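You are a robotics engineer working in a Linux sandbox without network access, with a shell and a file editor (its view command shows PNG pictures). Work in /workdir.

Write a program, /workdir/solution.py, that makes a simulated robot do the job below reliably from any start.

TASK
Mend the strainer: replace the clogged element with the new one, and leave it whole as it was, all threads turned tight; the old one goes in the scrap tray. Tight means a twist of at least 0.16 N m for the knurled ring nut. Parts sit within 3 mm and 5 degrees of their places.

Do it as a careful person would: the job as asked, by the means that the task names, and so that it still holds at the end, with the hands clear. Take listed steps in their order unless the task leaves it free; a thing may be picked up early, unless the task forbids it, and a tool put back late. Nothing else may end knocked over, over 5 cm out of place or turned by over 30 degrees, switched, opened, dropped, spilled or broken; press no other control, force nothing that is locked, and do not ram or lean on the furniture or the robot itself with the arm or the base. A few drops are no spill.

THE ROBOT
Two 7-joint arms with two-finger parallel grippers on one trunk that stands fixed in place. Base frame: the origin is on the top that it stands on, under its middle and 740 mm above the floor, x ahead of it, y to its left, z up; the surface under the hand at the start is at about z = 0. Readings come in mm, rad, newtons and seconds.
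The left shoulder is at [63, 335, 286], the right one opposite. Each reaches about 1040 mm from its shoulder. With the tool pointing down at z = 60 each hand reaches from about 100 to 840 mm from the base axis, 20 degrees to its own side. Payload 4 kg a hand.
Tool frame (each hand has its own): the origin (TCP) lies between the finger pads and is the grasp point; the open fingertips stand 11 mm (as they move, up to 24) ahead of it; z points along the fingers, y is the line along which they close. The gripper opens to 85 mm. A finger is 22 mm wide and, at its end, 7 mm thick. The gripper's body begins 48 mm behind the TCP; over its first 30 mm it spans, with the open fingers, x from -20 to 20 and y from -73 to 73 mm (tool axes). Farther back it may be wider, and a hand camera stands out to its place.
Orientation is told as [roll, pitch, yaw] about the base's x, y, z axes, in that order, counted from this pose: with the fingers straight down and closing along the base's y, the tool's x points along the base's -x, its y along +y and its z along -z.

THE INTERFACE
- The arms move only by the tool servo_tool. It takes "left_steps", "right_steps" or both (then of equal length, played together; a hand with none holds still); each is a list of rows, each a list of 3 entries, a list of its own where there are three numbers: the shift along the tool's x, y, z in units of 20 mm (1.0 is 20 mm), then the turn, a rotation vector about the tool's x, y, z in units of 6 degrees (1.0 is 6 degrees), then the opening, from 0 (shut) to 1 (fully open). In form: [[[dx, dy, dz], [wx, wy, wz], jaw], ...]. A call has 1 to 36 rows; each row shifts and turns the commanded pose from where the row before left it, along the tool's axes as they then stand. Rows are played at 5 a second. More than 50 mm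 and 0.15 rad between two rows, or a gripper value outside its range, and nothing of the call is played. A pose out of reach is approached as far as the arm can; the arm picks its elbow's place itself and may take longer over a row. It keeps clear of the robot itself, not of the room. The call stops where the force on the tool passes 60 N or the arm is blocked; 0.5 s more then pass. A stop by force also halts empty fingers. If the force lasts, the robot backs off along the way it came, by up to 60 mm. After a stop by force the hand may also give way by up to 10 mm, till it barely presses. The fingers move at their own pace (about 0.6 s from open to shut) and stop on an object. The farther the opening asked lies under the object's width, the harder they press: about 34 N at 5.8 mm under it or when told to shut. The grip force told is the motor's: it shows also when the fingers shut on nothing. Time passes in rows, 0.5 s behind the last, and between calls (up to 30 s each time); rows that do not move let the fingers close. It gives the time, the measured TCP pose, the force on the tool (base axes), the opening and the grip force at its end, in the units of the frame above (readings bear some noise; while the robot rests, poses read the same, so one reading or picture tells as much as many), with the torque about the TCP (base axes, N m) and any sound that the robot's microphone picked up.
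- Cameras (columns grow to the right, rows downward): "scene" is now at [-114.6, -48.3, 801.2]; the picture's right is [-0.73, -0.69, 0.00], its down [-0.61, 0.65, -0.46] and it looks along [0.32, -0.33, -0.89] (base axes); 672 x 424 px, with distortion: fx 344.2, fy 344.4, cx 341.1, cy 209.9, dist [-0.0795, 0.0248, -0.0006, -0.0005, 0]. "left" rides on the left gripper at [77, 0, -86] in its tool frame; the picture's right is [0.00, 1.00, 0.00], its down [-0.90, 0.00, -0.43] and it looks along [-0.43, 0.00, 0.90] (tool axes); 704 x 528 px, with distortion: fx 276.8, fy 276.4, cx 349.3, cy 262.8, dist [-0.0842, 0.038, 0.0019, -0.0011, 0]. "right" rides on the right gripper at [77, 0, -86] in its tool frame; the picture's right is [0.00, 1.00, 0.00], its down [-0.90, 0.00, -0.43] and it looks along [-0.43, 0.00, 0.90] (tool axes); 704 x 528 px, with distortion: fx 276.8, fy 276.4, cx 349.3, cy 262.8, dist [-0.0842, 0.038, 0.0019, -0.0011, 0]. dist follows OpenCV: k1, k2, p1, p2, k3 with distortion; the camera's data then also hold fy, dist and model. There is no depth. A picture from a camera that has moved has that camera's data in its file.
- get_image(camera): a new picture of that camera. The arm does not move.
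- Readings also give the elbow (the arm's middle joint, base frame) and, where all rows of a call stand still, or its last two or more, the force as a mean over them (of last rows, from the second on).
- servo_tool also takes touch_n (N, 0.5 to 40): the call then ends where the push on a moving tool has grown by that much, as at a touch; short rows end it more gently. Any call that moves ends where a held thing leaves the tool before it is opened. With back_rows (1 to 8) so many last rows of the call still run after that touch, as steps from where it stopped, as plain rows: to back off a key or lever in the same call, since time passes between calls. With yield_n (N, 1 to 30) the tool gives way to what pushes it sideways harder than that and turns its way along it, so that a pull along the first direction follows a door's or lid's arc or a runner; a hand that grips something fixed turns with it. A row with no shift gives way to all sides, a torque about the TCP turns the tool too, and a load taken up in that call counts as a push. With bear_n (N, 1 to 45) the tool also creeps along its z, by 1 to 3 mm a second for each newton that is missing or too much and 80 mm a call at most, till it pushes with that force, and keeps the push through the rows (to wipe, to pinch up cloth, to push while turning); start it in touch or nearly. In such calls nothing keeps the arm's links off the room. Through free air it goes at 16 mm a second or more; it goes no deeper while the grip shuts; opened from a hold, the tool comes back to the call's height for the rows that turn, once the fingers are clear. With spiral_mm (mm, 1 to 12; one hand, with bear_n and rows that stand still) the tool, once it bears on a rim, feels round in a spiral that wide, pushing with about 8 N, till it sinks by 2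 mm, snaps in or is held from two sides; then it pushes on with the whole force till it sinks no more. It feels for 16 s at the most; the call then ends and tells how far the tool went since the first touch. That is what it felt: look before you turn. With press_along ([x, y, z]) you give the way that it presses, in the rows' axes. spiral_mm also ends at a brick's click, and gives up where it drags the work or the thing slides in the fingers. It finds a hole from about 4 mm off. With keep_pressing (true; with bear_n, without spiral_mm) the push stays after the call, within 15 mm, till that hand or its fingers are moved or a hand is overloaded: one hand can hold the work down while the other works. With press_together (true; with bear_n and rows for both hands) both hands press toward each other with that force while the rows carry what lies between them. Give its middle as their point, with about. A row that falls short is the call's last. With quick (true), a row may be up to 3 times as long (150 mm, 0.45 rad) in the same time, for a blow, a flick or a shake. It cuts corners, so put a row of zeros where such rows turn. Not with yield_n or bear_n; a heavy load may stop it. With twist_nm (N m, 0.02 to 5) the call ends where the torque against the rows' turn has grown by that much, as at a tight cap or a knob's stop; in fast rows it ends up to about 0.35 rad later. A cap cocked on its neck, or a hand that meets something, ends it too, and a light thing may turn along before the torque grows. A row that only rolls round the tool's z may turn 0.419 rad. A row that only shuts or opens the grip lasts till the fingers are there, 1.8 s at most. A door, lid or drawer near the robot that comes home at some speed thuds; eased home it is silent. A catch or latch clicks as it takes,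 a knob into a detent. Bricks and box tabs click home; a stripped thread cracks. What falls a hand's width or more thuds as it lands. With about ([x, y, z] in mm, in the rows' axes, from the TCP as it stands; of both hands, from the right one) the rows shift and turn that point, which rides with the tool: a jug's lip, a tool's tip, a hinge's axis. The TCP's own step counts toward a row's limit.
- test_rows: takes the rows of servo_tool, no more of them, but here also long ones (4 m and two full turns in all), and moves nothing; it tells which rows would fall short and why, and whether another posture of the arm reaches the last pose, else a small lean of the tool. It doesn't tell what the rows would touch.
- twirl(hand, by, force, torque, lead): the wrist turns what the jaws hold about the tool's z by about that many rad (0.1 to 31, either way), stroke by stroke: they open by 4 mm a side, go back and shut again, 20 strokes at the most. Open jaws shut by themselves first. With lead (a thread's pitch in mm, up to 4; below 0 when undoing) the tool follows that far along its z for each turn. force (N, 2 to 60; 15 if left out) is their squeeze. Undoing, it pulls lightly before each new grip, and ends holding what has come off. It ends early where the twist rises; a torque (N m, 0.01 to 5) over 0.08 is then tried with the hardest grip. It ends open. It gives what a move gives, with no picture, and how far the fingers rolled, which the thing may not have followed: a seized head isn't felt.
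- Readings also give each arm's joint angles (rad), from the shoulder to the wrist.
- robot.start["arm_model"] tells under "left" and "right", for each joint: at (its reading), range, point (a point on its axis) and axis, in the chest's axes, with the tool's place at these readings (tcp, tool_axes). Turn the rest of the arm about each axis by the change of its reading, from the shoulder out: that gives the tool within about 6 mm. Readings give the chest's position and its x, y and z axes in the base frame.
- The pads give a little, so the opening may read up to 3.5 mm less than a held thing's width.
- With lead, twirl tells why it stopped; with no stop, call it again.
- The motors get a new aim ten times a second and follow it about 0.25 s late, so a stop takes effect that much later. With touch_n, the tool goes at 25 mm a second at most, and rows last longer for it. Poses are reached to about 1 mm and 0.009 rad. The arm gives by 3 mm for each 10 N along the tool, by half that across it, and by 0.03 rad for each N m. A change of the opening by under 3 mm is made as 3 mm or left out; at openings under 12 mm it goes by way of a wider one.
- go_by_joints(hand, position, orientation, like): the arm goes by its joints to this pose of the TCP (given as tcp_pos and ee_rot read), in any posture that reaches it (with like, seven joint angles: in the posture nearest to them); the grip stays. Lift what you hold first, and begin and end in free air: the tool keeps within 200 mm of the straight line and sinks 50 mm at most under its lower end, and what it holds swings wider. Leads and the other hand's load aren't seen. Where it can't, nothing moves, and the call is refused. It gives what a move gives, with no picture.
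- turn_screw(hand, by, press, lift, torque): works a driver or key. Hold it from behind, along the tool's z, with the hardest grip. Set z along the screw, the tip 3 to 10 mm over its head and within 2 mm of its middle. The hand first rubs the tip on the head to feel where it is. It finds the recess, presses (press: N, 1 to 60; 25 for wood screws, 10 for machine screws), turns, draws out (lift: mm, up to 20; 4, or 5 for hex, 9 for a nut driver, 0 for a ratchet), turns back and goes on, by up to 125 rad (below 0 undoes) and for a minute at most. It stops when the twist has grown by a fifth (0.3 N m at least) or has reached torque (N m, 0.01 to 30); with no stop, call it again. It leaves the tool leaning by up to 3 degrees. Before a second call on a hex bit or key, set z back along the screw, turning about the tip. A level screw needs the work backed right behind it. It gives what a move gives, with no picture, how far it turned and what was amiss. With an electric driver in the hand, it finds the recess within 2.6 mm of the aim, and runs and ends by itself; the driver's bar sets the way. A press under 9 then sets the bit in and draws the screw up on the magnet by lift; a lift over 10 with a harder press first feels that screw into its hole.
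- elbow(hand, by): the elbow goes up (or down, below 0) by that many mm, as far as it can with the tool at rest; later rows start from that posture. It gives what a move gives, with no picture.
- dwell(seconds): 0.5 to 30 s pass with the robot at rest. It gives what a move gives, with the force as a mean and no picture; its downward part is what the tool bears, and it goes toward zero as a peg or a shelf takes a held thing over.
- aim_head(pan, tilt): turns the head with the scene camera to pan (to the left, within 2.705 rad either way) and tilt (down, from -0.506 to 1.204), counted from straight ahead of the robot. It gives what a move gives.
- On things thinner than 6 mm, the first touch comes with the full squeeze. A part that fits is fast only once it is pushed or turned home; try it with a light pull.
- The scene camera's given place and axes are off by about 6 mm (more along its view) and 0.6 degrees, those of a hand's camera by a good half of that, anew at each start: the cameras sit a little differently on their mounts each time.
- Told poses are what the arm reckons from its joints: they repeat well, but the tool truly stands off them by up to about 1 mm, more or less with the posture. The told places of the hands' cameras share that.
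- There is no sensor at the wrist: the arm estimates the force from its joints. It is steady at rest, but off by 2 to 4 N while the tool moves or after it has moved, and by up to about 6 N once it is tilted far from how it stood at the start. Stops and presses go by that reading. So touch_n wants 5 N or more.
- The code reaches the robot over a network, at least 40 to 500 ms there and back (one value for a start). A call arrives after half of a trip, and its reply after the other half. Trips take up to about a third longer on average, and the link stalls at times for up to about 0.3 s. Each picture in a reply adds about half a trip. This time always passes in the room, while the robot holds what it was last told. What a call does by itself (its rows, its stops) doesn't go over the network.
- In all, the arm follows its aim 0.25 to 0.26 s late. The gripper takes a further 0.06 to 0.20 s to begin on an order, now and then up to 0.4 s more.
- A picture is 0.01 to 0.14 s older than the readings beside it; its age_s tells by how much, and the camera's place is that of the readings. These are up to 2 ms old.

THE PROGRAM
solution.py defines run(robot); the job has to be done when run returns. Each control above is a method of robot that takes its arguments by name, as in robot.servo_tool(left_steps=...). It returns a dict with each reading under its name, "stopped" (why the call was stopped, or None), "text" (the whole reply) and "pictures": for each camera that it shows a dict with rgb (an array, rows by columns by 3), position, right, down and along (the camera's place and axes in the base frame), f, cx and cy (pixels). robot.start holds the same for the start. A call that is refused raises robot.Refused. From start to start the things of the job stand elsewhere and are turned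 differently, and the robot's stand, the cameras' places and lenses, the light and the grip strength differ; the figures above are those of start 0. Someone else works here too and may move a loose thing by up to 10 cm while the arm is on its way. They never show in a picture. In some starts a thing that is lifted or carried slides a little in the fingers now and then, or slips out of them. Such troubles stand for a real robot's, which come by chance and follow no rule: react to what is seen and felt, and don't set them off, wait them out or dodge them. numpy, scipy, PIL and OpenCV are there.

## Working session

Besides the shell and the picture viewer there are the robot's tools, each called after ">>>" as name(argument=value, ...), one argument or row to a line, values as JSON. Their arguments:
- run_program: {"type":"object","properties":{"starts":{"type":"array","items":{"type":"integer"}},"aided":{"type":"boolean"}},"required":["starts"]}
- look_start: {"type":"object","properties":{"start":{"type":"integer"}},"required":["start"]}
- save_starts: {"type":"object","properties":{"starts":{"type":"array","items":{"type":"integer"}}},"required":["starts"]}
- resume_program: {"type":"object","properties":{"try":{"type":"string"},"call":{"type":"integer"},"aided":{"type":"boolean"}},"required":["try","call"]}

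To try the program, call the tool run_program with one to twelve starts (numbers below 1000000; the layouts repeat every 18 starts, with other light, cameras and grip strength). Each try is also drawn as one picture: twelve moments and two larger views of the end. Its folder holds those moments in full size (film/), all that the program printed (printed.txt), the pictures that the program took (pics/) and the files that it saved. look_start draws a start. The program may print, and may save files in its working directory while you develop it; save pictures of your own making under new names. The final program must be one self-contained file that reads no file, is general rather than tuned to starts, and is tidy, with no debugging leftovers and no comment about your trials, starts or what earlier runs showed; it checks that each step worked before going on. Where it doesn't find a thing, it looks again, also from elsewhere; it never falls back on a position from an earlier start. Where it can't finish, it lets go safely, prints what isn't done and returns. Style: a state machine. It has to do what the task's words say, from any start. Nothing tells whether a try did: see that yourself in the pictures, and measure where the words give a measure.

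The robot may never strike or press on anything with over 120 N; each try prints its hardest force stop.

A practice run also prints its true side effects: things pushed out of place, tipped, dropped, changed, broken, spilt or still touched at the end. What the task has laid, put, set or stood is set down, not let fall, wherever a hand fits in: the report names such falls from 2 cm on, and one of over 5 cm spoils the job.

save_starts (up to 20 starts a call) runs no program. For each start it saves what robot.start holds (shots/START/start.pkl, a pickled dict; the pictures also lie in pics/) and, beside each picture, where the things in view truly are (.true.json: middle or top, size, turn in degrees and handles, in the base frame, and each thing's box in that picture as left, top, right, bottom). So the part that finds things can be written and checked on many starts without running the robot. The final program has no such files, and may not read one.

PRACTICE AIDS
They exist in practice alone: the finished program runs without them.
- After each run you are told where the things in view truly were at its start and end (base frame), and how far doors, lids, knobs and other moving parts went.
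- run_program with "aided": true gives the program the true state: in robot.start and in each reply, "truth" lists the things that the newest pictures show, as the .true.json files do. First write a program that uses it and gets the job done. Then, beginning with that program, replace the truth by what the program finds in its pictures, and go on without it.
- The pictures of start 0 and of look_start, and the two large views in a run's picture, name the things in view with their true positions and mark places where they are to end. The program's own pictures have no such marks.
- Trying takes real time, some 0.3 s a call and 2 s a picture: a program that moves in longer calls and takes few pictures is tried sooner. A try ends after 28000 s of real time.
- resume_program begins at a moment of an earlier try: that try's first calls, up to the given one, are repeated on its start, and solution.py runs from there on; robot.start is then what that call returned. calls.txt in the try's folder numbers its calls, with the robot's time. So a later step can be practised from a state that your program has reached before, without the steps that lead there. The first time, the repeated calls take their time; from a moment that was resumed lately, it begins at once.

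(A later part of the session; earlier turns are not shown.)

```bash
cd /workdir; cat > solution.py <<'EOF'
import os, sys, math, json
import numpy as np
from scipy.spatial.transform import Rotation as Rot
R0 = np.diag([-1.0, 1.0, -1.0])
def ori(yaw, pitch=0.0):
    return Rot.from_euler('z', yaw).as_matrix() @ Rot.from_euler('y', pitch).as_matrix() @ R0
class B:
    def __init__(s, robot):
        s.r = robot; s.last = robot.start; s.jaw = {'left':1.0,'right':1.0}
    def pose(s, h):
        return np.array(s.last[h+'_tcp_pos']), Rot.from_euler('xyz', s.last[h+'_ee_rot']).as_matrix() @ R0
    def rows(s, h, p, R, step=35, turn=0.14):
        p0, Ra = s.pose(h)
        rv = Rot.from_matrix(Ra.T @ R).as_rotvec()
        n = max(1, int(math.ceil(max(np.linalg.norm(p-p0)/step, np.linalg.norm(rv)/turn))))
        out=[]
        for i in range(n):
            Ri = Ra @ Rot.from_rotvec(rv*i/n).as_matrix()
            out.append([list(Ri.T@(p-p0)/n/20), list(rv/n/math.radians(6)), s.jaw[h]])
        return out
    def move(s, h, p, R, **kw):
        rows = s.rows(h, np.array(p,float), R, **{k:kw.pop(k) for k in ('step','turn') if k in kw})
        s.last = s.r.servo_tool(**{h+'_steps':rows}, **kw)
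        print('move', h, p, '->', s.last[h+'_tcp_pos'], s.last[h+'_ee_rot'], s.last[h+'_joint angles'], s.last['stopped'], list(s.last.get('pictures',{})), s.last['clock'])
        return s.last
def run(robot):
    print(os.getcwd(), [a for a in dir(robot) if not a.startswith('_')])
    b = B(robot)
    T = {t['name']:t for t in robot.start['truth']}
    print(T)
    c = np.array(T['knurled ring nut']['centre']); e=np.array(T['new element']['centre'])
    r = b.move('left', [400,-100,380], ori(0))
    print(r['text']); print(list(r))
    r = b.move('left', [c[0],c[1],300], ori(0))
    r = robot.get_image(camera='left'); print(r['text']); print(list(r))
    r = b.move('left', [c[0],c[1],160], ori(0))
    r = robot.get_image(camera='left')
    r = b.move('left', [c[0]+50,c[1],160], ori(0))
    r = robot.get_image(camera='left')
    r = b.move('left', [c[0]+50,c[1]+50,200], ori(-1.0))
    r = b.move('left', [c[0]+0,c[1]+20,160], ori(-1.0))
    r = robot.get_image(camera='left')
    r = b.move('left', [e[0]+0,e[1]+0,200], ori(-1.0))
    r = b.move('left', [e[0]+0,e[1]+0,130], ori(-1.0))
    r = robot.get_image(camera='left')
    r = robot.get_image(camera='scene')
    print(robot.test_rows(left_steps=b.rows('left', np.array([600,-500,100.]), ori(0))))
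    print(robot.test_rows(right_steps=b.rows('right', np.array([c[0],c[1],75.]), ori(0))))
    b.move('right', [358,-400,400], ori(0.8))
    b.move('right', [420,-260,260], ori(0.8,-0.5))
    r = robot.get_image(camera='right')
    r = robot.aim_head(pan=0.0, tilt=1.2); print(r['text'])
    r = robot.get_image(camera='scene')
EOF
```

```text
(no output)
```

>>> run_program(
  starts=[0],
  aided=true,
)

```text
start 0: the program ran to its end; ended at 19 s after 21 calls; force stops 0; side effects: none; picture: runs/002_start0/film.png
truly, at the start (base frame, mm): new element middle [99.0, -108.0, 27.0], turned -149.0 degrees; clear strainer dome middle [168.0, -185.0, 89.0], turned -45.0 degrees; knurled ring nut middle [168.0, -185.0, 57.0], turned -45.0 degrees; clogged element middle [168.0, -185.0, 90.0], turned -45.0 degrees; scrap top [771.0, -465.0, 4.0], turned 50.0 degrees; strainer leaflet middle [536.0, -70.0, 133.0], turned -45.0 degrees; shop paper roll middle [508.0, -581.0, 115.0], turned 49.0 degrees
truly, at the end (base frame, mm): new element middle [99.0, -108.0, 27.0], turned -149.0 degrees; clear strainer dome middle [168.0, -185.0, 89.0], turned -45.0 degrees; knurled ring nut middle [168.0, -185.0, 57.0], turned -45.0 degrees; clogged element middle [168.0, -185.0, 90.0], turned -45.0 degrees; scrap top [771.0, -465.0, 4.0], turned 50.0 degrees; strainer leaflet middle [536.0, -70.0, 133.0], turned -45.0 degrees; shop paper roll middle [508.0, -581.0, 115.0], turned 49.0 degrees
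would fall short: row 12, 13, 14 (row 12: joint 4, 7 at its end (1 is at the shoulder); short by 28.0 mm and 0.0 rad; no clear posture reaches the last pose from here; it does with the tool turned by [-0.192, 0.192, 0.0] rad about the base axes)', 'right hand would fall short': 'row 12, 13, 14 (row 12: joint 4, 7 at its end (1 is at the shoulder); short by 28.0 mm and 0.0 rad; no clear posture reaches the last pose from here; it does with the tool turned by [-0.192, 0.192, 0.0] rad about the base axes)', 'truth': [{'name': 'new element', 'centre': [99.0, -108.0, 27.0], 'size': [30.0, 30.0, 54.0], 'yaw': -149.0, 'tilt': 0, 'foot_top_z': [0.0, 54.0]}, {'name': 'clear strainer dome', 'centre': [168.0, -185.0, 89.0], 'size': [49.0, 49.0, 64.0], 'yaw': -45.0, 'tilt': 0, 'foot_top_z': [57.0, 121.0]}, {'name': 'knurled ring nut', 'centre': [168.0, -185.0, 57.0], 'size': [58.0, 58.0, 15.0], 'yaw': -45.0, 'tilt': 0, 'foot_top_z': [49.0, 64.0]}, {'name': 'clogged element', 'centre': [168.0, -185.0, 90.0], 'size': [30.0, 30.0, 54.0], 'yaw': -45.0, 'tilt': 0, 'foot_top_z': [63.0, 117.0]}, {'name': 'scrap', 'top': [771.0, -465.0, 4.0], 'size': [134.0, 94.0], 'yaw': 50.0}, {'name': 'shop paper roll', 'centre': [508.0, -581.0, 115.0], 'size': [112.0, 112.0, 230.0], 'yaw': 49.0, 'tilt': 0, 'foot_top_z': [0.0, 230.0]}, {'name': 'strainer leaflet', 'centre': [536.0, -70.0, 133.0], 'size': [420.0, 193.0, 265.0], 'yaw': -45.0, 'tilt': 0, 'foot_top_z': [0.0, 265.0]}], 'pictures': {}}
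move right [358, -400, 400] -> [357.5, -400.2, 400.7] [-0.002, 0.0, 0.796] [0.017, -0.03, 0.243, 1.588, 0.009, 1.581, -2.119] None [] 15.5
move right [420, -260, 260] -> [419.6, -258.6, 259.9] [0.003, -0.499, 0.801] [0.066, -0.009, 0.209, 2.169, -0.592, 0.768, -1.808] None [] 17.3
clock: 19.1
left_tcp_pos: [99.0, -108.0, 129.7]
left_ee_rot: [0.005, 0.001, -1.003]
left_wrist_force: [0.3, -0.2, 1.8]
left_ft_torque: [0.09, 0.16, 0.08]
left_grip_width: 85.1
left_grasp_force: 0.0
left_joint angles: [1.189, 0.565, -0.433, 1.78, 0.304, 0.867, 2.384]
left_elbow: [149.0, 125.0, 642.9]
right_tcp_pos: [419.3, -258.9, 259.9]
right_ee_rot: [0.003, -0.501, 0.799]
right_wrist_force: [0.2, -1.5, -0.7]
right_ft_torque: [0.12, 0.06, 0.21]
right_grip_width: 85.1
right_grasp_force: 0.0
right_joint angles: [0.065, -0.01, 0.209, 2.171, -0.595, 0.766, -1.805]
right_elbow: [57.0, -335.9, 707.0]
chest position: [0.1, -0.2, 285.6]
chest axes: [[1.0, 0.0, 0.0], [0.0, 1.0, 0.0], [0.0, 0.0, 1.0]]
head pan, tilt: [0.0, 1.199]
```

```bash
cd /workdir; ls -R runs/002_start0 | head -50; cut -c1-900 runs/002_start0/printed.txt | head -90; cat runs/002_start0/calls.txt | cut -c1-200
```

```text
runs/002_start0:
calls.txt
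film
film.png
pics
printed.txt
solution.py

runs/002_start0/film:
00_0s.png
01_6s.png
02_6s.png
03_12s.png
04_12s.png
05_14s.png
06_14s.png
07_19s.png
08_19s.png
09_19s.png
10_19s.png
11_19s.png

runs/002_start0/pics:
000_left.json
000_left.png
000_right.json
000_right.png
000_scene.json
000_scene.png
003_left.json
003_left.png
006_left.json
006_left.png
008_left.json
008_left.png
011_left.json
011_left.png
015_left.json
015_left.png
016_scene.json
016_scene.png
021_right.json
021_right.png
024_scene.json
024_scene.png
/workdir/runs/002_start0 ['Refused', 'start']
{'new element': {'name': 'new element', 'centre': [99.0, -108.0, 27.0], 'size': [30.0, 30.0, 54.0], 'yaw': -149.0, 'tilt': 0, 'foot_top_z': [0.0, 54.0]}, 'clear strainer dome': {'name': 'clear strainer dome', 'centre': [168.0, -185.0, 89.0], 'size': [49.0, 49.0, 64.0], 'yaw': -45.0, 'tilt': 0, 'foot_top_z': [57.0, 121.0]}, 'knurled ring nut': {'name': 'knurled ring nut', 'centre': [168.0, -185.0, 57.0], 'size': [58.0, 58.0, 15.0], 'yaw': -45.0, 'tilt': 0, 'foot_top_z': [49.0, 64.0]}, 'clogged element': {'name': 'clogged element', 'centre': [168.0, -185.0, 90.0], 'size': [30.0, 30.0, 54.0], 'yaw': -45.0, 'tilt': 0, 'foot_top_z': [63.0, 117.0]}, 'scrap': {'name': 'scrap', 'top': [771.0, -465.0, 4.0], 'size': [134.0, 94.0], 'yaw': 50.0}, 'strainer leaflet': {'name': 'strainer leaflet', 'centre': [536.0, -70.0, 133.0], 'size': [420.0, 193.0, 265.0], 'yaw': -45.0, 'tilt': 0, 'foot_top_z': [0.
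move left [400, -100, 380] -> [400.3, -99.8, 380.4] [0.002, -0.002, 0.002] [0.84, 0.611, -0.154, 0.777, 0.093, 1.758, 2.192] None [] 1.8
clock: 1.8
left_tcp_pos: [400.3, -99.8, 380.4]
left_ee_rot: [0.002, -0.002, 0.002]
left_wrist_force: [0.5, -1.2, 0.4]
left_ft_torque: [0.22, 0.24, -0.09]
left_grip_width: 85.1
left_grasp_force: 0.0
left_joint angles: [0.84, 0.611, -0.154, 0.777, 0.093, 1.758, 2.192]
left_elbow: [225.1, 155.1, 631.0]
right_tcp_pos: [358.3, -486.1, 385.2]
right_ee_rot: [0.0, 0.0, 0.002]
right_wrist_force: [0.1, 0.0, -0.1]
right_ft_torque: [0.02, 0.02, 0.0]
right_grip_width: 85.1
right_grasp_force: 0.0
right_joint angles: [-0.117, 0.045, 0.393, 1.564, -0.017, 1.536, -2.628]
right_elbow: [81.2, -338.0, 705.9]
left joints allow a turn about the tool's z of: [0.873, -5.585]
chest position: [0.1, -0.2, 285.6]
chest axes: [[1.0, 0.0, 0.0], [0.0, 1.0, 0.0], [0.0, 0.0, 1.0]]
head pan, tilt: [-0.815, 1.093]
['stopped', 'text', 'clock', 'left_tcp_pos', 'left_ee_rot', 'left_wrist_force', 'left_ft_torque', 'left_grip_width', 'left_grasp_force', 'left_joint angles', 'left_elbow', 'right_tcp_pos', 'right_ee_rot', 'right_wrist_force', 'right_ft_torque', 'right_grip_width', 'right_grasp_force', 'right_joint angles', 'right_elbow', "left joints allow a turn about the tool's z of", 'chest position', 'chest axes', 'head pan, tilt', 'truth', 'pictures']
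move left [np.float64(168.0), np.float64(-185.0), 300] -> [167.2, -184.5, 300.8] [0.002, -0.002, 0.0] [1.251, 0.546, -0.208, 1.152, 0.11, 1.456, 1.698] None [] 4.0
taken
['stopped', 'text', 'taken', 'truth', 'pictures']
move left [np.float64(168.0), np.float64(-185.0), 160] -> [167.2, -186.1, 159.6] [0.0, 0.0, 0.0] [1.26, 0.656, -0.176, 1.429, 0.12, 1.068, 1.682] None [] 5.8
move left [np.float64(218.0), np.float64(-185.0), 160] -> [218.3, -184.7, 159.6] [0.0, 0.002, 0.0] [1.164, 0.679, -0.183, 1.384, 0.127, 1.091, 1.775] None [] 7.1
move left [np.float64(218.0), np.float64(-135.0), 200] -> [218.4, -135.0, 199.7] [-0.002, -0.002, -1.007] [0.951, 0.571, -0.463, 1.504, 0.269, 1.127, 2.683] None [] 9.4
move left [np.float64(168.0), np.float64(-165.0), 160] -> [168.0, -164.7, 160.1] [-0.002, 0.0, -0.995] [1.084, 0.651, -0.449, 1.504, 0.305, 1.056, 2.532] None [] 10.6
move left [np.float64(99.0), np.float64(-108.0), 200] -> [98.5, -107.8, 200.2] [-0.003, -0.002, -0.995] [1.143, 0.464, -0.485, 1.684, 0.241, 1.051, 2.431] None [] 12.1
move left [np.float64(99.0), np.float64(-108.0), 130] -> [99.0, -108.1, 129.7] [0.005, 0.001, -1.003] [1.189, 0.565, -0.433, 1.778, 0.304, 0.867, 2.384] None [] 13.3
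{'stopped': None, 'text': 'left hand would fall short: row 11, 12, 13, 14, 15, 16, 17, 18, 19 (row 11: joint 4 at its end (1 is at the shoulder); short by 22.0 mm and 0.035 rad; no clear posture reaches the last pose from here)', 'left hand would fall short': 'row 11, 12, 13, 14, 15, 16, 17, 18, 19 (row 11: joint 4 at its end (1 is at the shoulder); short by 22.0 mm and 0.035 rad; no clear posture reaches the last pose from here)', 'truth': [{'name': 'new element', 'centre': [99.0, -108.0, 27.0], 'size': [30.0, 30.0, 54.0], 'yaw': -149.0, 'tilt': 0, 'foot_top_z': [0.0, 54.0]}, {'name': 'clear strainer dome', 'centre': [168.0, -185.0, 89.0], 'size': [49.0, 49.0, 64.0], 'yaw': -45.0, 'tilt': 0, 'foot_top_z': [57.0, 121.0]}, {'name': 'knurled ring nut', 'centre': [168.0, -185.0, 57.0], 'size': [58.0, 58.0, 15.0], 'yaw': -45.0, 'tilt': 0, 'foot_top_z': [49.0, 64.0]}, {'name': 'clogged elemen
{'stopped': None, 'text': 'right hand would fall short: row 12, 13, 14 (row 12: joint 4, 7 at its end (1 is at the shoulder); short by 28.0 mm and 0.0 rad; no clear posture reaches the last pose from here; it does with the tool turned by [-0.192, 0.192, 0.0] rad about the base axes)', 'right hand would fall short': 'row 12, 13, 14 (row 12: joint 4, 7 at its end (1 is at the shoulder); short by 28.0 mm and 0.0 rad; no clear posture reaches the last pose from here; it does with the tool turned by [-0.192, 0.192, 0.0] rad about the base axes)', 'truth': [{'name': 'new element', 'centre': [99.0, -108.0, 27.0], 'size': [30.0, 30.0, 54.0], 'yaw': -149.0, 'tilt': 0, 'foot_top_z': [0.0, 54.0]}, {'name': 'clear strainer dome', 'centre': [168.0, -185.0, 89.0], 'size': [49.0, 49.0, 64.0], 'yaw': -45.0, 'tilt': 0, 'foot_top_z': [57.0, 121.0]}, {'name': 'knurled ring nut', 'centre': [168.0, -185.0, 5
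move right [358, -400, 400] -> [357.5, -400.2, 400.7] [-0.002, 0.0, 0.796] [0.017, -0.03, 0.243, 1.588, 0.009, 1.581, -2.119] None [] 15.5
move right [420, -260, 260] -> [419.6, -258.6, 259.9] [0.003, -0.499, 0.801] [0.066, -0.009, 0.209, 2.169, -0.592, 0.768, -1.808] None [] 17.3
clock: 19.1
left_tcp_pos: [99.0, -108.0, 129.7]
left_ee_rot: [0.005, 0.001, -1.003]
left_wrist_force: [0.3, -0.2, 1.8]
left_ft_torque: [0.09, 0.16, 0.08]
left_grip_width: 85.1
left_grasp_force: 0.0
left_joint angles: [1.189, 0.565, -0.433, 1.78, 0.304, 0.867, 2.384]
left_elbow: [149.0, 125.0, 642.9]
right_tcp_pos: [419.3, -258.9, 259.9]
right_ee_rot: [0.003, -0.501, 0.799]
right_wrist_force: [0.2, -1.5, -0.7]
right_ft_torque: [0.12, 0.06, 0.21]
right_grip_width: 85.1
right_grasp_force: 0.0
right_joint angles: [0.065, -0.01, 0.209, 2.171, -0.595, 0.766, -1.805]
right_elbow: [57.0, -335.9, 707.0]
chest position: [0.1, -0.2, 285.6]
chest axes: [[1.0, 0.0, 0.0], [0.0, 1.0, 0.0], [0.0, 0.0, 1.0]]
head pan, tilt: [0.0, 1.199]
1 1.8 s servo_tool
2 4.0 s servo_tool
3 4.1 s get_image
4 5.8 s servo_tool
5 5.9 s get_image
6 7.1 s servo_tool
7 7.2 s get_image
8 9.4 s servo_tool
9 10.6 s servo_tool
10 10.7 s get_image
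11 12.1 s servo_tool
12 13.3 s servo_tool
13 13.4 s get_image
14 13.5 s get_image
15 13.6 s test_rows
16 13.7 s test_rows
17 15.5 s servo_tool
18 17.3 s servo_tool
19 17.4 s get_image
20 19.1 s aim_head
21 19.2 s get_image
```

View /workdir/runs/002_start0/film.png

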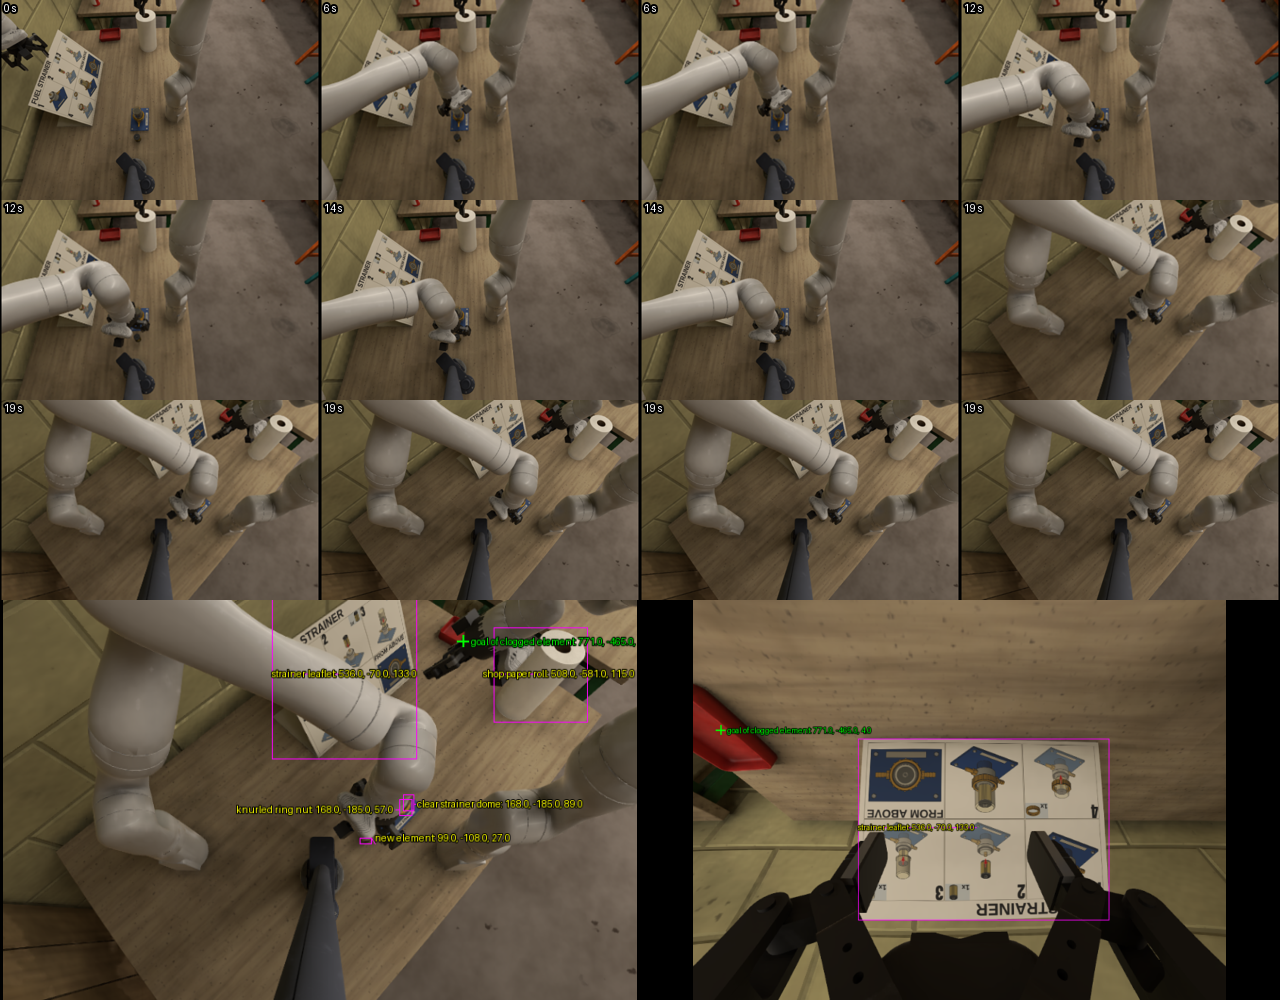

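```bash
cd /workdir; python3 -c "
from PIL import Image
p='runs/002_start0/pics/'
im=Image.new('RGB',(704*2,528*2))
for i,n in enumerate(['003_left','006_left','011_left','015_left']):
    im.paste(Image.open(p+n+'.png'),((i%2)*704,(i//2)*528))
im.save('my/a.png')
Image.open(p+'021_right.png').crop((210,170,560,430)).rotate(180).resize((1400,1040),Image.LANCZOS).save('my/b.png')
"
```

```text
(no output)
```

View /workdir/my/a.png

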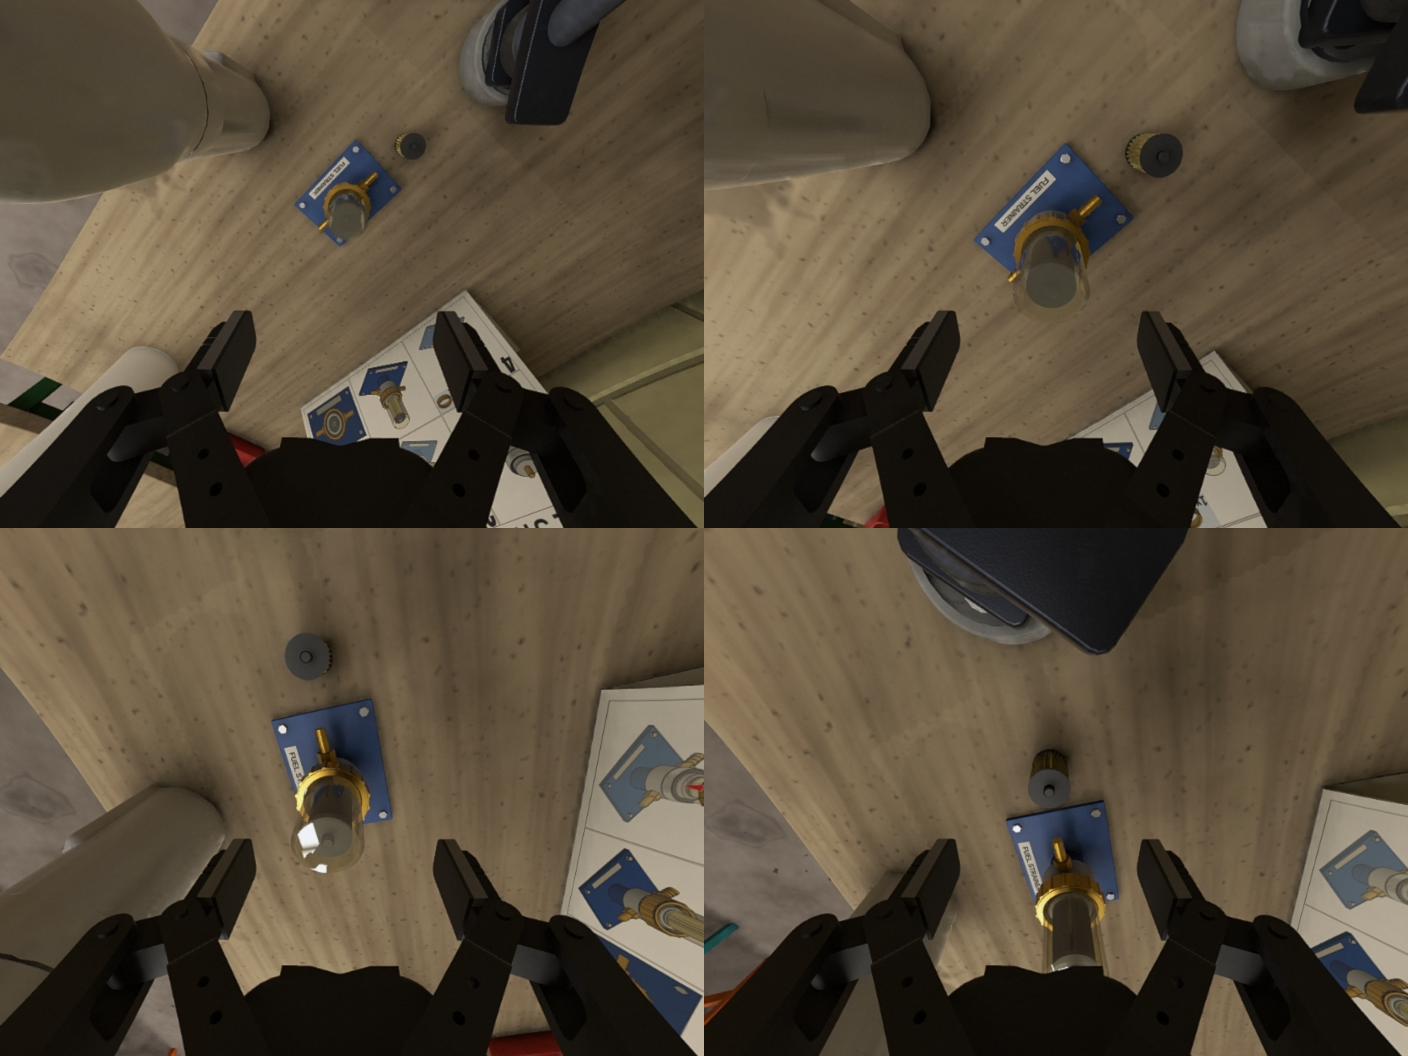

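View /workdir/my/b.png

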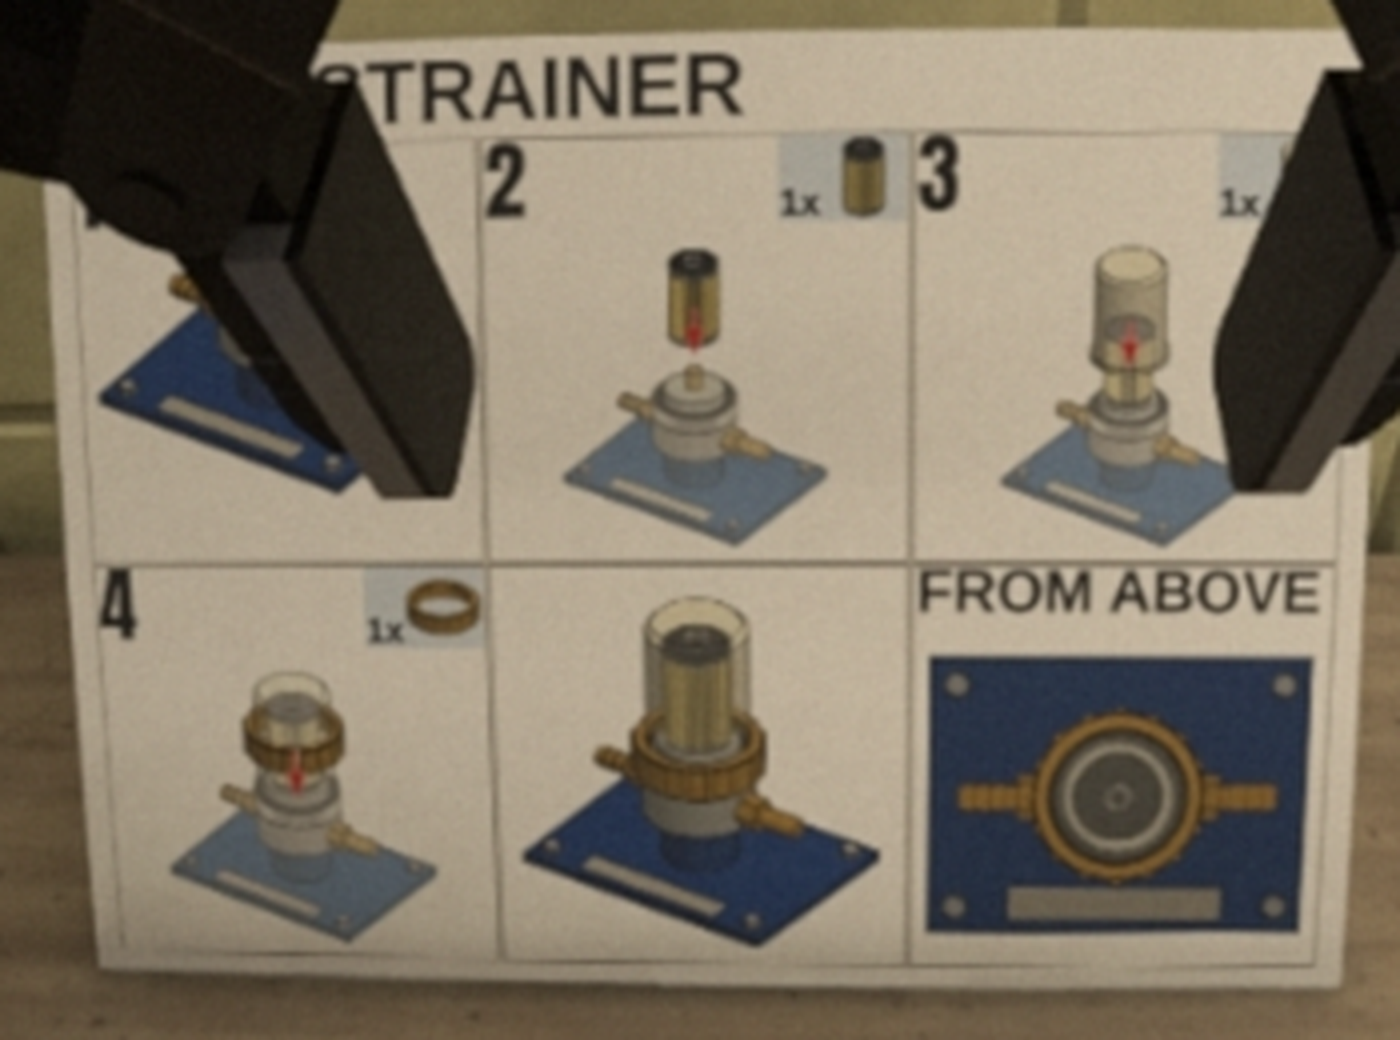

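```bash
cd /workdir; cat > dev.py <<'EOF'
import os, sys, math, json, pickle
import numpy as np
from scipy.spatial.transform import Rotation as Rot
np.set_printoptions(precision=2, suppress=True, linewidth=160)
R0 = np.diag([-1.0, 1.0, -1.0])
def ori(yaw, pitch=0.0):
    return Rot.from_euler('z', yaw).as_matrix() @ Rot.from_euler('y', pitch).as_matrix() @ R0
class B:
    def __init__(s, robot):
        s.r = robot; s.last = robot.start
        if 'left_tcp_pos' not in s.last: s.last = robot.dwell(seconds=0.5)
        s.jaw = {h:min(1.0,s.last[h+'_grip_width']/85) if s.last[h+'_grasp_force']<3 else 0.0 for h in ('left','right')}
        s.truth={t['name']:t for t in robot.start.get('truth',[])}
    def pose(s, h):
        return np.array(s.last[h+'_tcp_pos']), Rot.from_euler('xyz', s.last[h+'_ee_rot']).as_matrix() @ R0
    def rows(s, h, p, R, step=35, turn=0.14):
        p0, Ra = s.pose(h)
        rv = Rot.from_matrix(Ra.T @ R).as_rotvec()
        n = max(1, int(math.ceil(max(np.linalg.norm(p-p0)/step, np.linalg.norm(rv)/turn))))
        out=[]
        for i in range(n):
            Ri = Ra @ Rot.from_rotvec(rv*i/n).as_matrix()
            out.append([list(Ri.T@(p-p0)/n/20), list(rv/n/math.radians(6)), s.jaw[h]])
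        return out
    def show(s, tag, h, r):
        s.last = r
        for t in r.get('truth',[]): s.truth[t['name']]=t
        extra=[l for l in r['text'].split('\n') if not l.startswith(('clock','left_','right_','chest','head pan','left joints','right joints'))]
        print(f"[{r['clock']}] {tag}", h, r[h+'_tcp_pos'], r[h+'_ee_rot'], 'F',r[h+'_wrist_force'],'T',r[h+'_ft_torque'],'w',r[h+'_grip_width'],'g',r[h+'_grasp_force'], 'q',r[h+'_joint angles'], r['stopped'] or '', extra or '')
        return r
    def servo(s, h, rows, tag='servo', **kw):
        return s.show(tag, h, s.r.servo_tool(**{h+'_steps':rows}, **kw))
    def move(s, h, p, R, **kw):
        rows = s.rows(h, np.array(p,float), R, **{k:kw.pop(k) for k in ('step','turn') if k in kw})
        return s.servo(h, rows, f'move{np.array(p,float)}', **kw)
    def grip(s, h, mm, n=1):
        s.jaw[h]=min(1,mm/85)
        return s.servo(h, [[[0,0,0],[0,0,0],s.jaw[h]]]*n, f'grip{mm}')
    def pic(s, cam):
        r=s.r.get_image(camera=cam)
        for t in r.get('truth',[]): s.truth[t['name']]=t
        s.tell(r)
        return r
    def tell(s, r=None):
        r = r or s.last
        print('      truth:', '; '.join(f"{t['name'].split()[0]} {t['centre']} y{t['yaw']} t{t['tilt']} {t['foot_top_z']}" for t in r.get('truth',[]) if t['name'].split()[0] in('new','clear','knurled','clogged')))
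EOF
cat > solution.py <<'EOF'
import sys; sys.path.insert(0,'/workdir')
from dev import *
def run(robot):
    b = B(robot); h='left'
    c = np.array(b.truth['knurled ring nut']['centre'])+[0.2,-0.3,0]
    b.move(h, [400,-100,380], ori(0))
    b.move(h, [c[0],c[1],300], ori(-0.3))
    b.move(h, [c[0],c[1],160], ori(-0.3))
    for i in range(2): b.servo(h, [[[0,0,0],[0,0,0],1]])
    for i in range(4): b.servo(h, [[[0.3/20,0,0],[0,0,0],1]])
    for i in range(4): b.servo(h, [[[-0.3/20,0,0],[0,0,0],1]])
    for i in range(3): b.move(h, [c[0],c[1],160], ori(-0.3))
    b.pic(h)
    b.move(h, [c[0],c[1],90], ori(-0.3))
    b.move(h, [c[0],c[1],90], ori(-0.3))
    b.pic(h)
    b.move(h, [c[0],c[1],62], ori(-0.3), step=2, touch_n=6)
    b.pic(h)
    b.move(h, [c[0],c[1],74], ori(-0.3))
    b.move(h, [c[0],c[1],74], ori(-0.3))
    b.grip(h, 66); b.pic(h)
    b.grip(h, 0); b.pic(h)
    b.show('twirl',h,robot.twirl(hand=h, by=-1.5, force=30, lead=-2)); b.pic(h)
    b.show('twirl',h,robot.twirl(hand=h, by=-3, force=30, lead=-2)); b.pic(h)
EOF
```

```text
(no output)
```

>>> run_program(
  starts=[0],
  aided=true,
)

```text
start 0: the program ran to its end; ended at 57 s after 32 calls; force stops 0; side effects: none; picture: runs/003_start0/film.png
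truly, at the start (base frame, mm): new element middle [99.0, -108.0, 27.0], turned -149.0 degrees; clear strainer dome middle [168.0, -185.0, 89.0], turned -45.0 degrees; knurled ring nut middle [168.0, -185.0, 57.0], turned -45.0 degrees; clogged element middle [168.0, -185.0, 90.0], turned -45.0 degrees; scrap top [771.0, -465.0, 4.0], turned 50.0 degrees; strainer leaflet middle [536.0, -70.0, 133.0], turned -45.0 degrees; shop paper roll middle [508.0, -581.0, 115.0], turned 49.0 degrees
truly, at the end (base frame, mm): new element middle [99.0, -108.0, 27.0], turned -149.0 degrees; clear strainer dome middle [168.0, -185.0, 89.0], turned -148.0 degrees; knurled ring nut middle [168.0, -185.0, 58.0], turned -151.0 degrees; clogged element middle [168.0, -185.0, 90.0], turned -45.0 degrees; scrap top [771.0, -465.0, 4.0], turned 50.0 degrees; shop paper roll middle [508.0, -581.0, 115.0], turned 49.0 degrees; strainer leaflet middle [536.0, -70.0, 133.0], turned -45.0 degrees
ed pose now lies on the row's line, as far along as the tool got ["stopped in row 12 (left hand): the force on the tool changed by as much as was asked; the commanded pose now lies on the row's line, as far along as the tool got"]
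      truth: new [99.0, -108.0, 27.0] y-149.0 t0 [0.0, 54.0]; clear [168.0, -186.0, 89.0] y-45.0 t0 [57.0, 121.0]; knurled [168.0, -185.0, 57.0] y-45.0 t0 [49.0, 64.0]; clogged [168.0, -185.0, 90.0] y-45.0 t0 [63.0, 117.0]
[22.3] move[ 168.2 -185.3   74. ] left [167.8, -185.5, 74.0] [0.005, 0.0, -0.302] F [-1.8, -1.7, 0.0] T [0.34, -0.23, -0.16] w 85.1 g 0.0 q [1.241, 0.778, -0.209, 1.517, 0.195, 0.871, 1.927]  
[23.1] move[ 168.2 -185.3   74. ] left [167.8, -185.1, 74.0] [-0.002, 0.004, -0.302] F [-0.8, -1.3, 1.0] T [0.27, -0.06, -0.01] w 85.1 g 0.0 q [1.232, 0.777, -0.213, 1.524, 0.19, 0.862, 1.932]  
[24.5] grip66 left [167.8, -185.1, 74.0] [-0.002, 0.004, -0.302] F [-0.5, -1.3, 0.9] T [0.28, -0.02, -0.03] w 66.3 g 0.1 q [1.232, 0.777, -0.213, 1.524, 0.19, 0.862, 1.932]  
      truth: new [99.0, -108.0, 27.0] y-149.0 t0 [0.0, 54.0]; clear [168.0, -186.0, 89.0] y-45.0 t0 [57.0, 121.0]; knurled [168.0, -185.0, 57.0] y-45.0 t0 [49.0, 64.0]; clogged [168.0, -185.0, 90.0] y-45.0 t0 [63.0, 117.0]
[26.1] grip0 left [167.9, -185.1, 74.4] [-0.002, 0.004, -0.302] F [-0.2, -1.2, 1.0] T [0.28, -0.01, -0.05] w 58.7 g 33.5 q [1.232, 0.775, -0.215, 1.524, 0.19, 0.862, 1.932]  
      truth: new [99.0, -108.0, 27.0] y-149.0 t0 [0.0, 54.0]; clear [169.0, -185.0, 89.0] y-45.0 t0 [57.0, 121.0]; knurled [168.0, -185.0, 57.0] y-45.0 t0 [49.0, 64.0]; clogged [168.0, -185.0, 90.0] y-45.0 t0 [63.0, 117.0]
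[33.4] twirl left [168.2, -185.6, 74.5] [0.0, 0.0, 1.201] F [1.2, -0.3, 0.9] T [0.32, 0.26, -0.14] w 72.9 g 0.1 q [1.335, 0.763, -0.045, 1.525, 0.042, 0.855, 0.546]  ['fingers rolled: -1.501', 'strokes: 2']
      truth: new [99.0, -108.0, 27.0] y-149.0 t0 [0.0, 54.0]; clear [168.0, -185.0, 89.0] y41.0 t0 [57.0, 121.0]; knurled [168.0, -185.0, 57.0] y38.0 t0 [50.0, 65.0]; clogged [168.0, -185.0, 90.0] y-45.0 t0 [63.0, 117.0]
[56.8] twirl left [168.6, -185.7, 75.5] [0.002, 0.0, 2.103] F [1.4, -0.8, 0.9] T [0.26, 0.33, -0.21] w 72.9 g 0.1 q [1.424, 0.757, 0.11, 1.531, -0.103, 0.859, -0.239]  ['fingers rolled: -3.002', 'strokes: 3']
      truth: new [99.0, -108.0, 27.0] y-149.0 t0 [0.0, 54.0]; clear [168.0, -185.0, 89.0] y-148.0 t0 [57.0, 121.0]; knurled [168.0, -185.0, 58.0] y-151.0 t0 [50.0, 65.0]; clogged [168.0, -185.0, 90.0] y-45.0 t0 [63.0, 117.0]
```

```bash
cd /workdir; cut -c1-330 runs/003_start0/printed.txt | head -32; cat > mont.py <<'EOF'
import sys,glob
from PIL import Image, ImageDraw
# mont.py out cols scale crop(l,t,r,b|-) files...
out,cols,sc,crop=sys.argv[1],int(sys.argv[2]),float(sys.argv[3]),sys.argv[4]
ims=[]
for f in sys.argv[5:]:
    im=Image.open(f).convert('RGB')
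    if crop!='-': im=im.crop(tuple(map(int,crop.split(','))))
    im=im.resize((int(im.width*sc),int(im.height*sc)),Image.LANCZOS)
    ImageDraw.Draw(im).text((3,3),'/'.join(f.split('/')[-3::2]),fill=(255,255,0)); ims.append(im)
w=max(i.width for i in ims);h=max(i.height for i in ims)
M=Image.new('RGB',(w*cols,h*((len(ims)+cols-1)//cols)))
for i,im in enumerate(ims): M.paste(im,((i%cols)*w,(i//cols)*h))
M.save(out)
EOF
ls runs/003_start0/pics; python3 mont.py my/a.png 3 1.4 180,130,520,480 $(ls runs/003_start0/pics/*left.png | tail -6)
```

```text
[1.8] move[ 400. -100.  380.] left [400.3, -99.8, 380.4] [0.002, -0.002, 0.002] F [0.5, -1.2, 0.4] T [0.22, 0.24, -0.09] w 85.1 g 0.0 q [0.84, 0.611, -0.154, 0.777, 0.093, 1.758, 2.192]  
[4.0] move[ 168.2 -185.3  300. ] left [166.9, -184.6, 300.1] [0.002, -0.002, -0.302] F [0.1, -1.5, 2.0] T [0.32, 0.18, -0.09] w 85.1 g 0.0 q [1.22, 0.552, -0.269, 1.154, 0.143, 1.456, 1.976]  
[5.6] move[ 168.2 -185.3  160. ] left [168.0, -187.3, 161.0] [-0.004, 0.002, -0.302] F [0.1, -1.2, -0.1] T [0.3, 0.08, -0.07] w 85.1 g 0.0 q [1.215, 0.661, -0.25, 1.424, 0.169, 1.075, 1.948]  
[6.4] servo left [168.0, -186.9, 160.9] [-0.004, 0.002, -0.302] F [-0.2, -0.7, 0.1] T [0.19, 0.02, -0.05] w 85.1 g 0.0 q [1.215, 0.661, -0.25, 1.426, 0.169, 1.073, 1.948]  
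[7.2] servo left [168.0, -187.0, 160.9] [-0.004, 0.002, -0.302] F [-0.1, -0.8, 0.1] T [0.18, 0.01, -0.04] w 85.1 g 0.0 q [1.215, 0.661, -0.25, 1.426, 0.169, 1.073, 1.948]  
[8.0] servo left [168.0, -187.0, 160.8] [-0.004, 0.002, -0.302] F [-0.1, -0.7, 0.0] T [0.18, 0.03, -0.07] w 85.1 g 0.1 q [1.215, 0.661, -0.25, 1.426, 0.169, 1.073, 1.948]  
[8.8] servo left [167.3, -186.1, 160.8] [-0.004, 0.002, -0.302] F [0.8, -0.5, 0.2] T [0.09, 0.24, -0.1] w 85.1 g 0.2 q [1.215, 0.66, -0.25, 1.429, 0.169, 1.072, 1.948]  
[9.6] servo left [167.4, -186.2, 161.0] [-0.004, 0.002, -0.302] F [0.8, -0.6, 0.2] T [0.1, 0.21, -0.14] w 85.1 g 0.0 q [1.215, 0.66, -0.25, 1.429, 0.169, 1.072, 1.948]  
[10.4] servo left [167.4, -186.1, 160.9] [-0.004, 0.002, -0.302] F [0.8, -0.5, 0.2] T [0.11, 0.22, -0.14] w 85.1 g 0.0 q [1.215, 0.66, -0.25, 1.429, 0.169, 1.072, 1.948]  
[11.2] servo left [167.3, -186.1, 160.9] [-0.004, 0.002, -0.302] F [0.8, -0.5, 0.1] T [0.1, 0.22, -0.09] w 85.1 g 0.0 q [1.215, 0.66, -0.25, 1.429, 0.169, 1.072, 1.948]  
[12.0] servo left [167.3, -186.1, 160.9] [-0.004, 0.002, -0.302] F [0.7, -0.6, 0.1] T [0.11, 0.19, -0.1] w 85.1 g 0.0 q [1.215, 0.66, -0.25, 1.429, 0.169, 1.072, 1.948]  
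[12.8] servo left [167.4, -186.1, 160.9] [-0.004, 0.002, -0.302] F [0.8, -0.7, 0.2] T [0.12, 0.21, -0.13] w 85.1 g 0.1 q [1.215, 0.66, -0.25, 1.429, 0.169, 1.072, 1.948]  
[13.7] servo left [168.3, -186.9, 160.7] [-0.004, 0.002, -0.302] F [0.2, 0.2, 0.6] T [0.07, 0.12, -0.12] w 85.1 g 0.0 q [1.215, 0.661, -0.25, 1.426, 0.169, 1.073, 1.948]  
[14.5] move[ 168.2 -185.3  160. ] left [168.0, -185.5, 160.7] [-0.004, 0.002, -0.302] F [0.0, -1.2, 2.0] T [0.41, 0.04, -0.13] w 85.1 g 0.1 q [1.213, 0.658, -0.25, 1.433, 0.169, 1.068, 1.948]  
[15.3] move[ 168.2 -185.3  160. ] left [168.0, -185.0, 159.3] [0.005, -0.003, -0.293] F [-0.1, -1.0, 2.6] T [0.35, 0.01, -0.05] w 85.1 g 0.0 q [1.222, 0.663, -0.244, 1.429, 0.175, 1.073, 1.934]  
[16.1] move[ 168.2 -185.3  160. ] left [168.1, -185.3, 160.2] [-0.004, 0.002, -0.302] F [0.2, -1.2, 0.9] T [0.25, 0.14, -0.22] w 85.1 g 0.0 q [1.213, 0.658, -0.25, 1.433, 0.171, 1.068, 1.948]  
      truth: new [99.0, -108.0, 27.0] y-149.0 t0 [0.0, 54.0]; clear [168.0, -185.0, 89.0] y-45.0 t0 [57.0, 121.0]; knurled [168.0, -185.0, 57.0] y-45.0 t0 [49.0, 64.0]; clogged [168.0, -185.0, 90.0] y-45.0 t0 [63.0, 117.0]
[17.4] move[ 168.2 -185.3   90. ] left [168.8, -184.8, 90.0] [0.005, 0.0, -0.302] F [-0.8, -2.1, 0.6] T [0.43, -0.1, 0.0] w 85.1 g 0.0 q [1.239, 0.752, -0.208, 1.508, 0.185, 0.906, 1.937]  
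[18.2] move[ 168.2 -185.3   90. ] left [167.3, -185.0, 89.6] [-0.002, 0.004, -0.302] F [0.0, -1.5, 0.6] T [0.42, 0.03, 0.02] w 85.1 g 0.1 q [1.234, 0.752, -0.213, 1.513, 0.18, 0.897, 1.939]  
      truth: new [99.0, -108.0, 27.0] y-149.0 t0 [0.0, 54.0]; clear [168.0, -185.0, 89.0] y-45.0 t0 [57.0, 121.0]; knurled [168.0, -185.0, 57.0] y-45.0 t0 [49.0, 64.0]; clogged [168.0, -185.0, 90.0] y-45.0 t0 [63.0, 117.0]
[21.4] move[ 168.2 -185.3   62. ] left [169.1, -185.7, 72.7] [-0.005, -0.004, -0.293] F [-1.1, -1.3, 2.0] T [0.28, -0.12, 0.0] w 85.1 g 0.0 q [1.237, 0.775, -0.206, 1.529, 0.194, 0.85, 1.922] stopped in row 12 (left hand): the force on the tool changed by as much as was asked; the commanded pose now lies on the row's line, as fa
      truth: new [99.0, -108.0, 27.0] y-149.0 t0 [0.0, 54.0]; clear [168.0, -186.0, 89.0] y-45.0 t0 [57.0, 121.0]; knurled [168.0, -185.0, 57.0] y-45.0 t0 [49.0, 64.0]; clogged [168.0, -185.0, 90.0] y-45.0 t0 [63.0, 117.0]
[22.3] move[ 168.2 -185.3   74. ] left [167.8, -185.5, 74.0] [0.005, 0.0, -0.302] F [-1.8, -1.7, 0.0] T [0.34, -0.23, -0.16] w 85.1 g 0.0 q [1.241, 0.778, -0.209, 1.517, 0.195, 0.871, 1.927]  
[23.1] move[ 168.2 -185.3   74. ] left [167.8, -185.1, 74.0] [-0.002, 0.004, -0.302] F [-0.8, -1.3, 1.0] T [0.27, -0.06, -0.01] w 85.1 g 0.0 q [1.232, 0.777, -0.213, 1.524, 0.19, 0.862, 1.932]  
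[24.5] grip66 left [167.8, -185.1, 74.0] [-0.002, 0.004, -0.302] F [-0.5, -1.3, 0.9] T [0.28, -0.02, -0.03] w 66.3 g 0.1 q [1.232, 0.777, -0.213, 1.524, 0.19, 0.862, 1.932]  
      truth: new [99.0, -108.0, 27.0] y-149.0 t0 [0.0, 54.0]; clear [168.0, -186.0, 89.0] y-45.0 t0 [57.0, 121.0]; knurled [168.0, -185.0, 57.0] y-45.0 t0 [49.0, 64.0]; clogged [168.0, -185.0, 90.0] y-45.0 t0 [63.0, 117.0]
[26.1] grip0 left [167.9, -185.1, 74.4] [-0.002, 0.004, -0.302] F [-0.2, -1.2, 1.0] T [0.28, -0.01, -0.05] w 58.7 g 33.5 q [1.232, 0.775, -0.215, 1.524, 0.19, 0.862, 1.932]  
      truth: new [99.0, -108.0, 27.0] y-149.0 t0 [0.0, 54.0]; clear [169.0, -185.0, 89.0] y-45.0 t0 [57.0, 121.0]; knurled [168.0, -185.0, 57.0] y-45.0 t0 [49.0, 64.0]; clogged [168.0, -185.0, 90.0] y-45.0 t0 [63.0, 117.0]
[33.4] twirl left [168.2, -185.6, 74.5] [0.0, 0.0, 1.201] F [1.2, -0.3, 0.9] T [0.32, 0.26, -0.14] w 72.9 g 0.1 q [1.335, 0.763, -0.045, 1.525, 0.042, 0.855, 0.546]  ['fingers rolled: -1.501', 'strokes: 2']
      truth: new [99.0, -108.0, 27.0] y-149.0 t0 [0.0, 54.0]; clear [168.0, -185.0, 89.0] y41.0 t0 [57.0, 121.0]; knurled [168.0, -185.0, 57.0] y38.0 t0 [50.0, 65.0]; clogged [168.0, -185.0, 90.0] y-45.0 t0 [63.0, 117.0]
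[56.8] twirl left [168.6, -185.7, 75.5] [0.002, 0.0, 2.103] F [1.4, -0.8, 0.9] T [0.26, 0.33, -0.21] w 72.9 g 0.1 q [1.424, 0.757, 0.11, 1.531, -0.103, 0.859, -0.239]  ['fingers rolled: -3.002', 'strokes: 3']
      truth: new [99.0, -108.0, 27.0] y-149.0 t0 [0.0, 54.0]; clear [168.0, -185.0, 89.0] y-148.0 t0 [57.0, 121.0]; knurled [168.0, -185.0, 58.0] y-151.0 t0 [50.0, 65.0]; clogged [168.0, -185.0, 90.0] y-45.0 t0 [63.0, 117.0]
000_left.json
000_left.png
000_right.json
000_right.png
000_scene.json
000_scene.png
019_left.json
019_left.png
023_left.json
023_left.png
025_left.json
025_left.png
030_left.json
030_left.png
032_left.json
032_left.png
035_left.json
035_left.png
038_left.json
038_left.png
```

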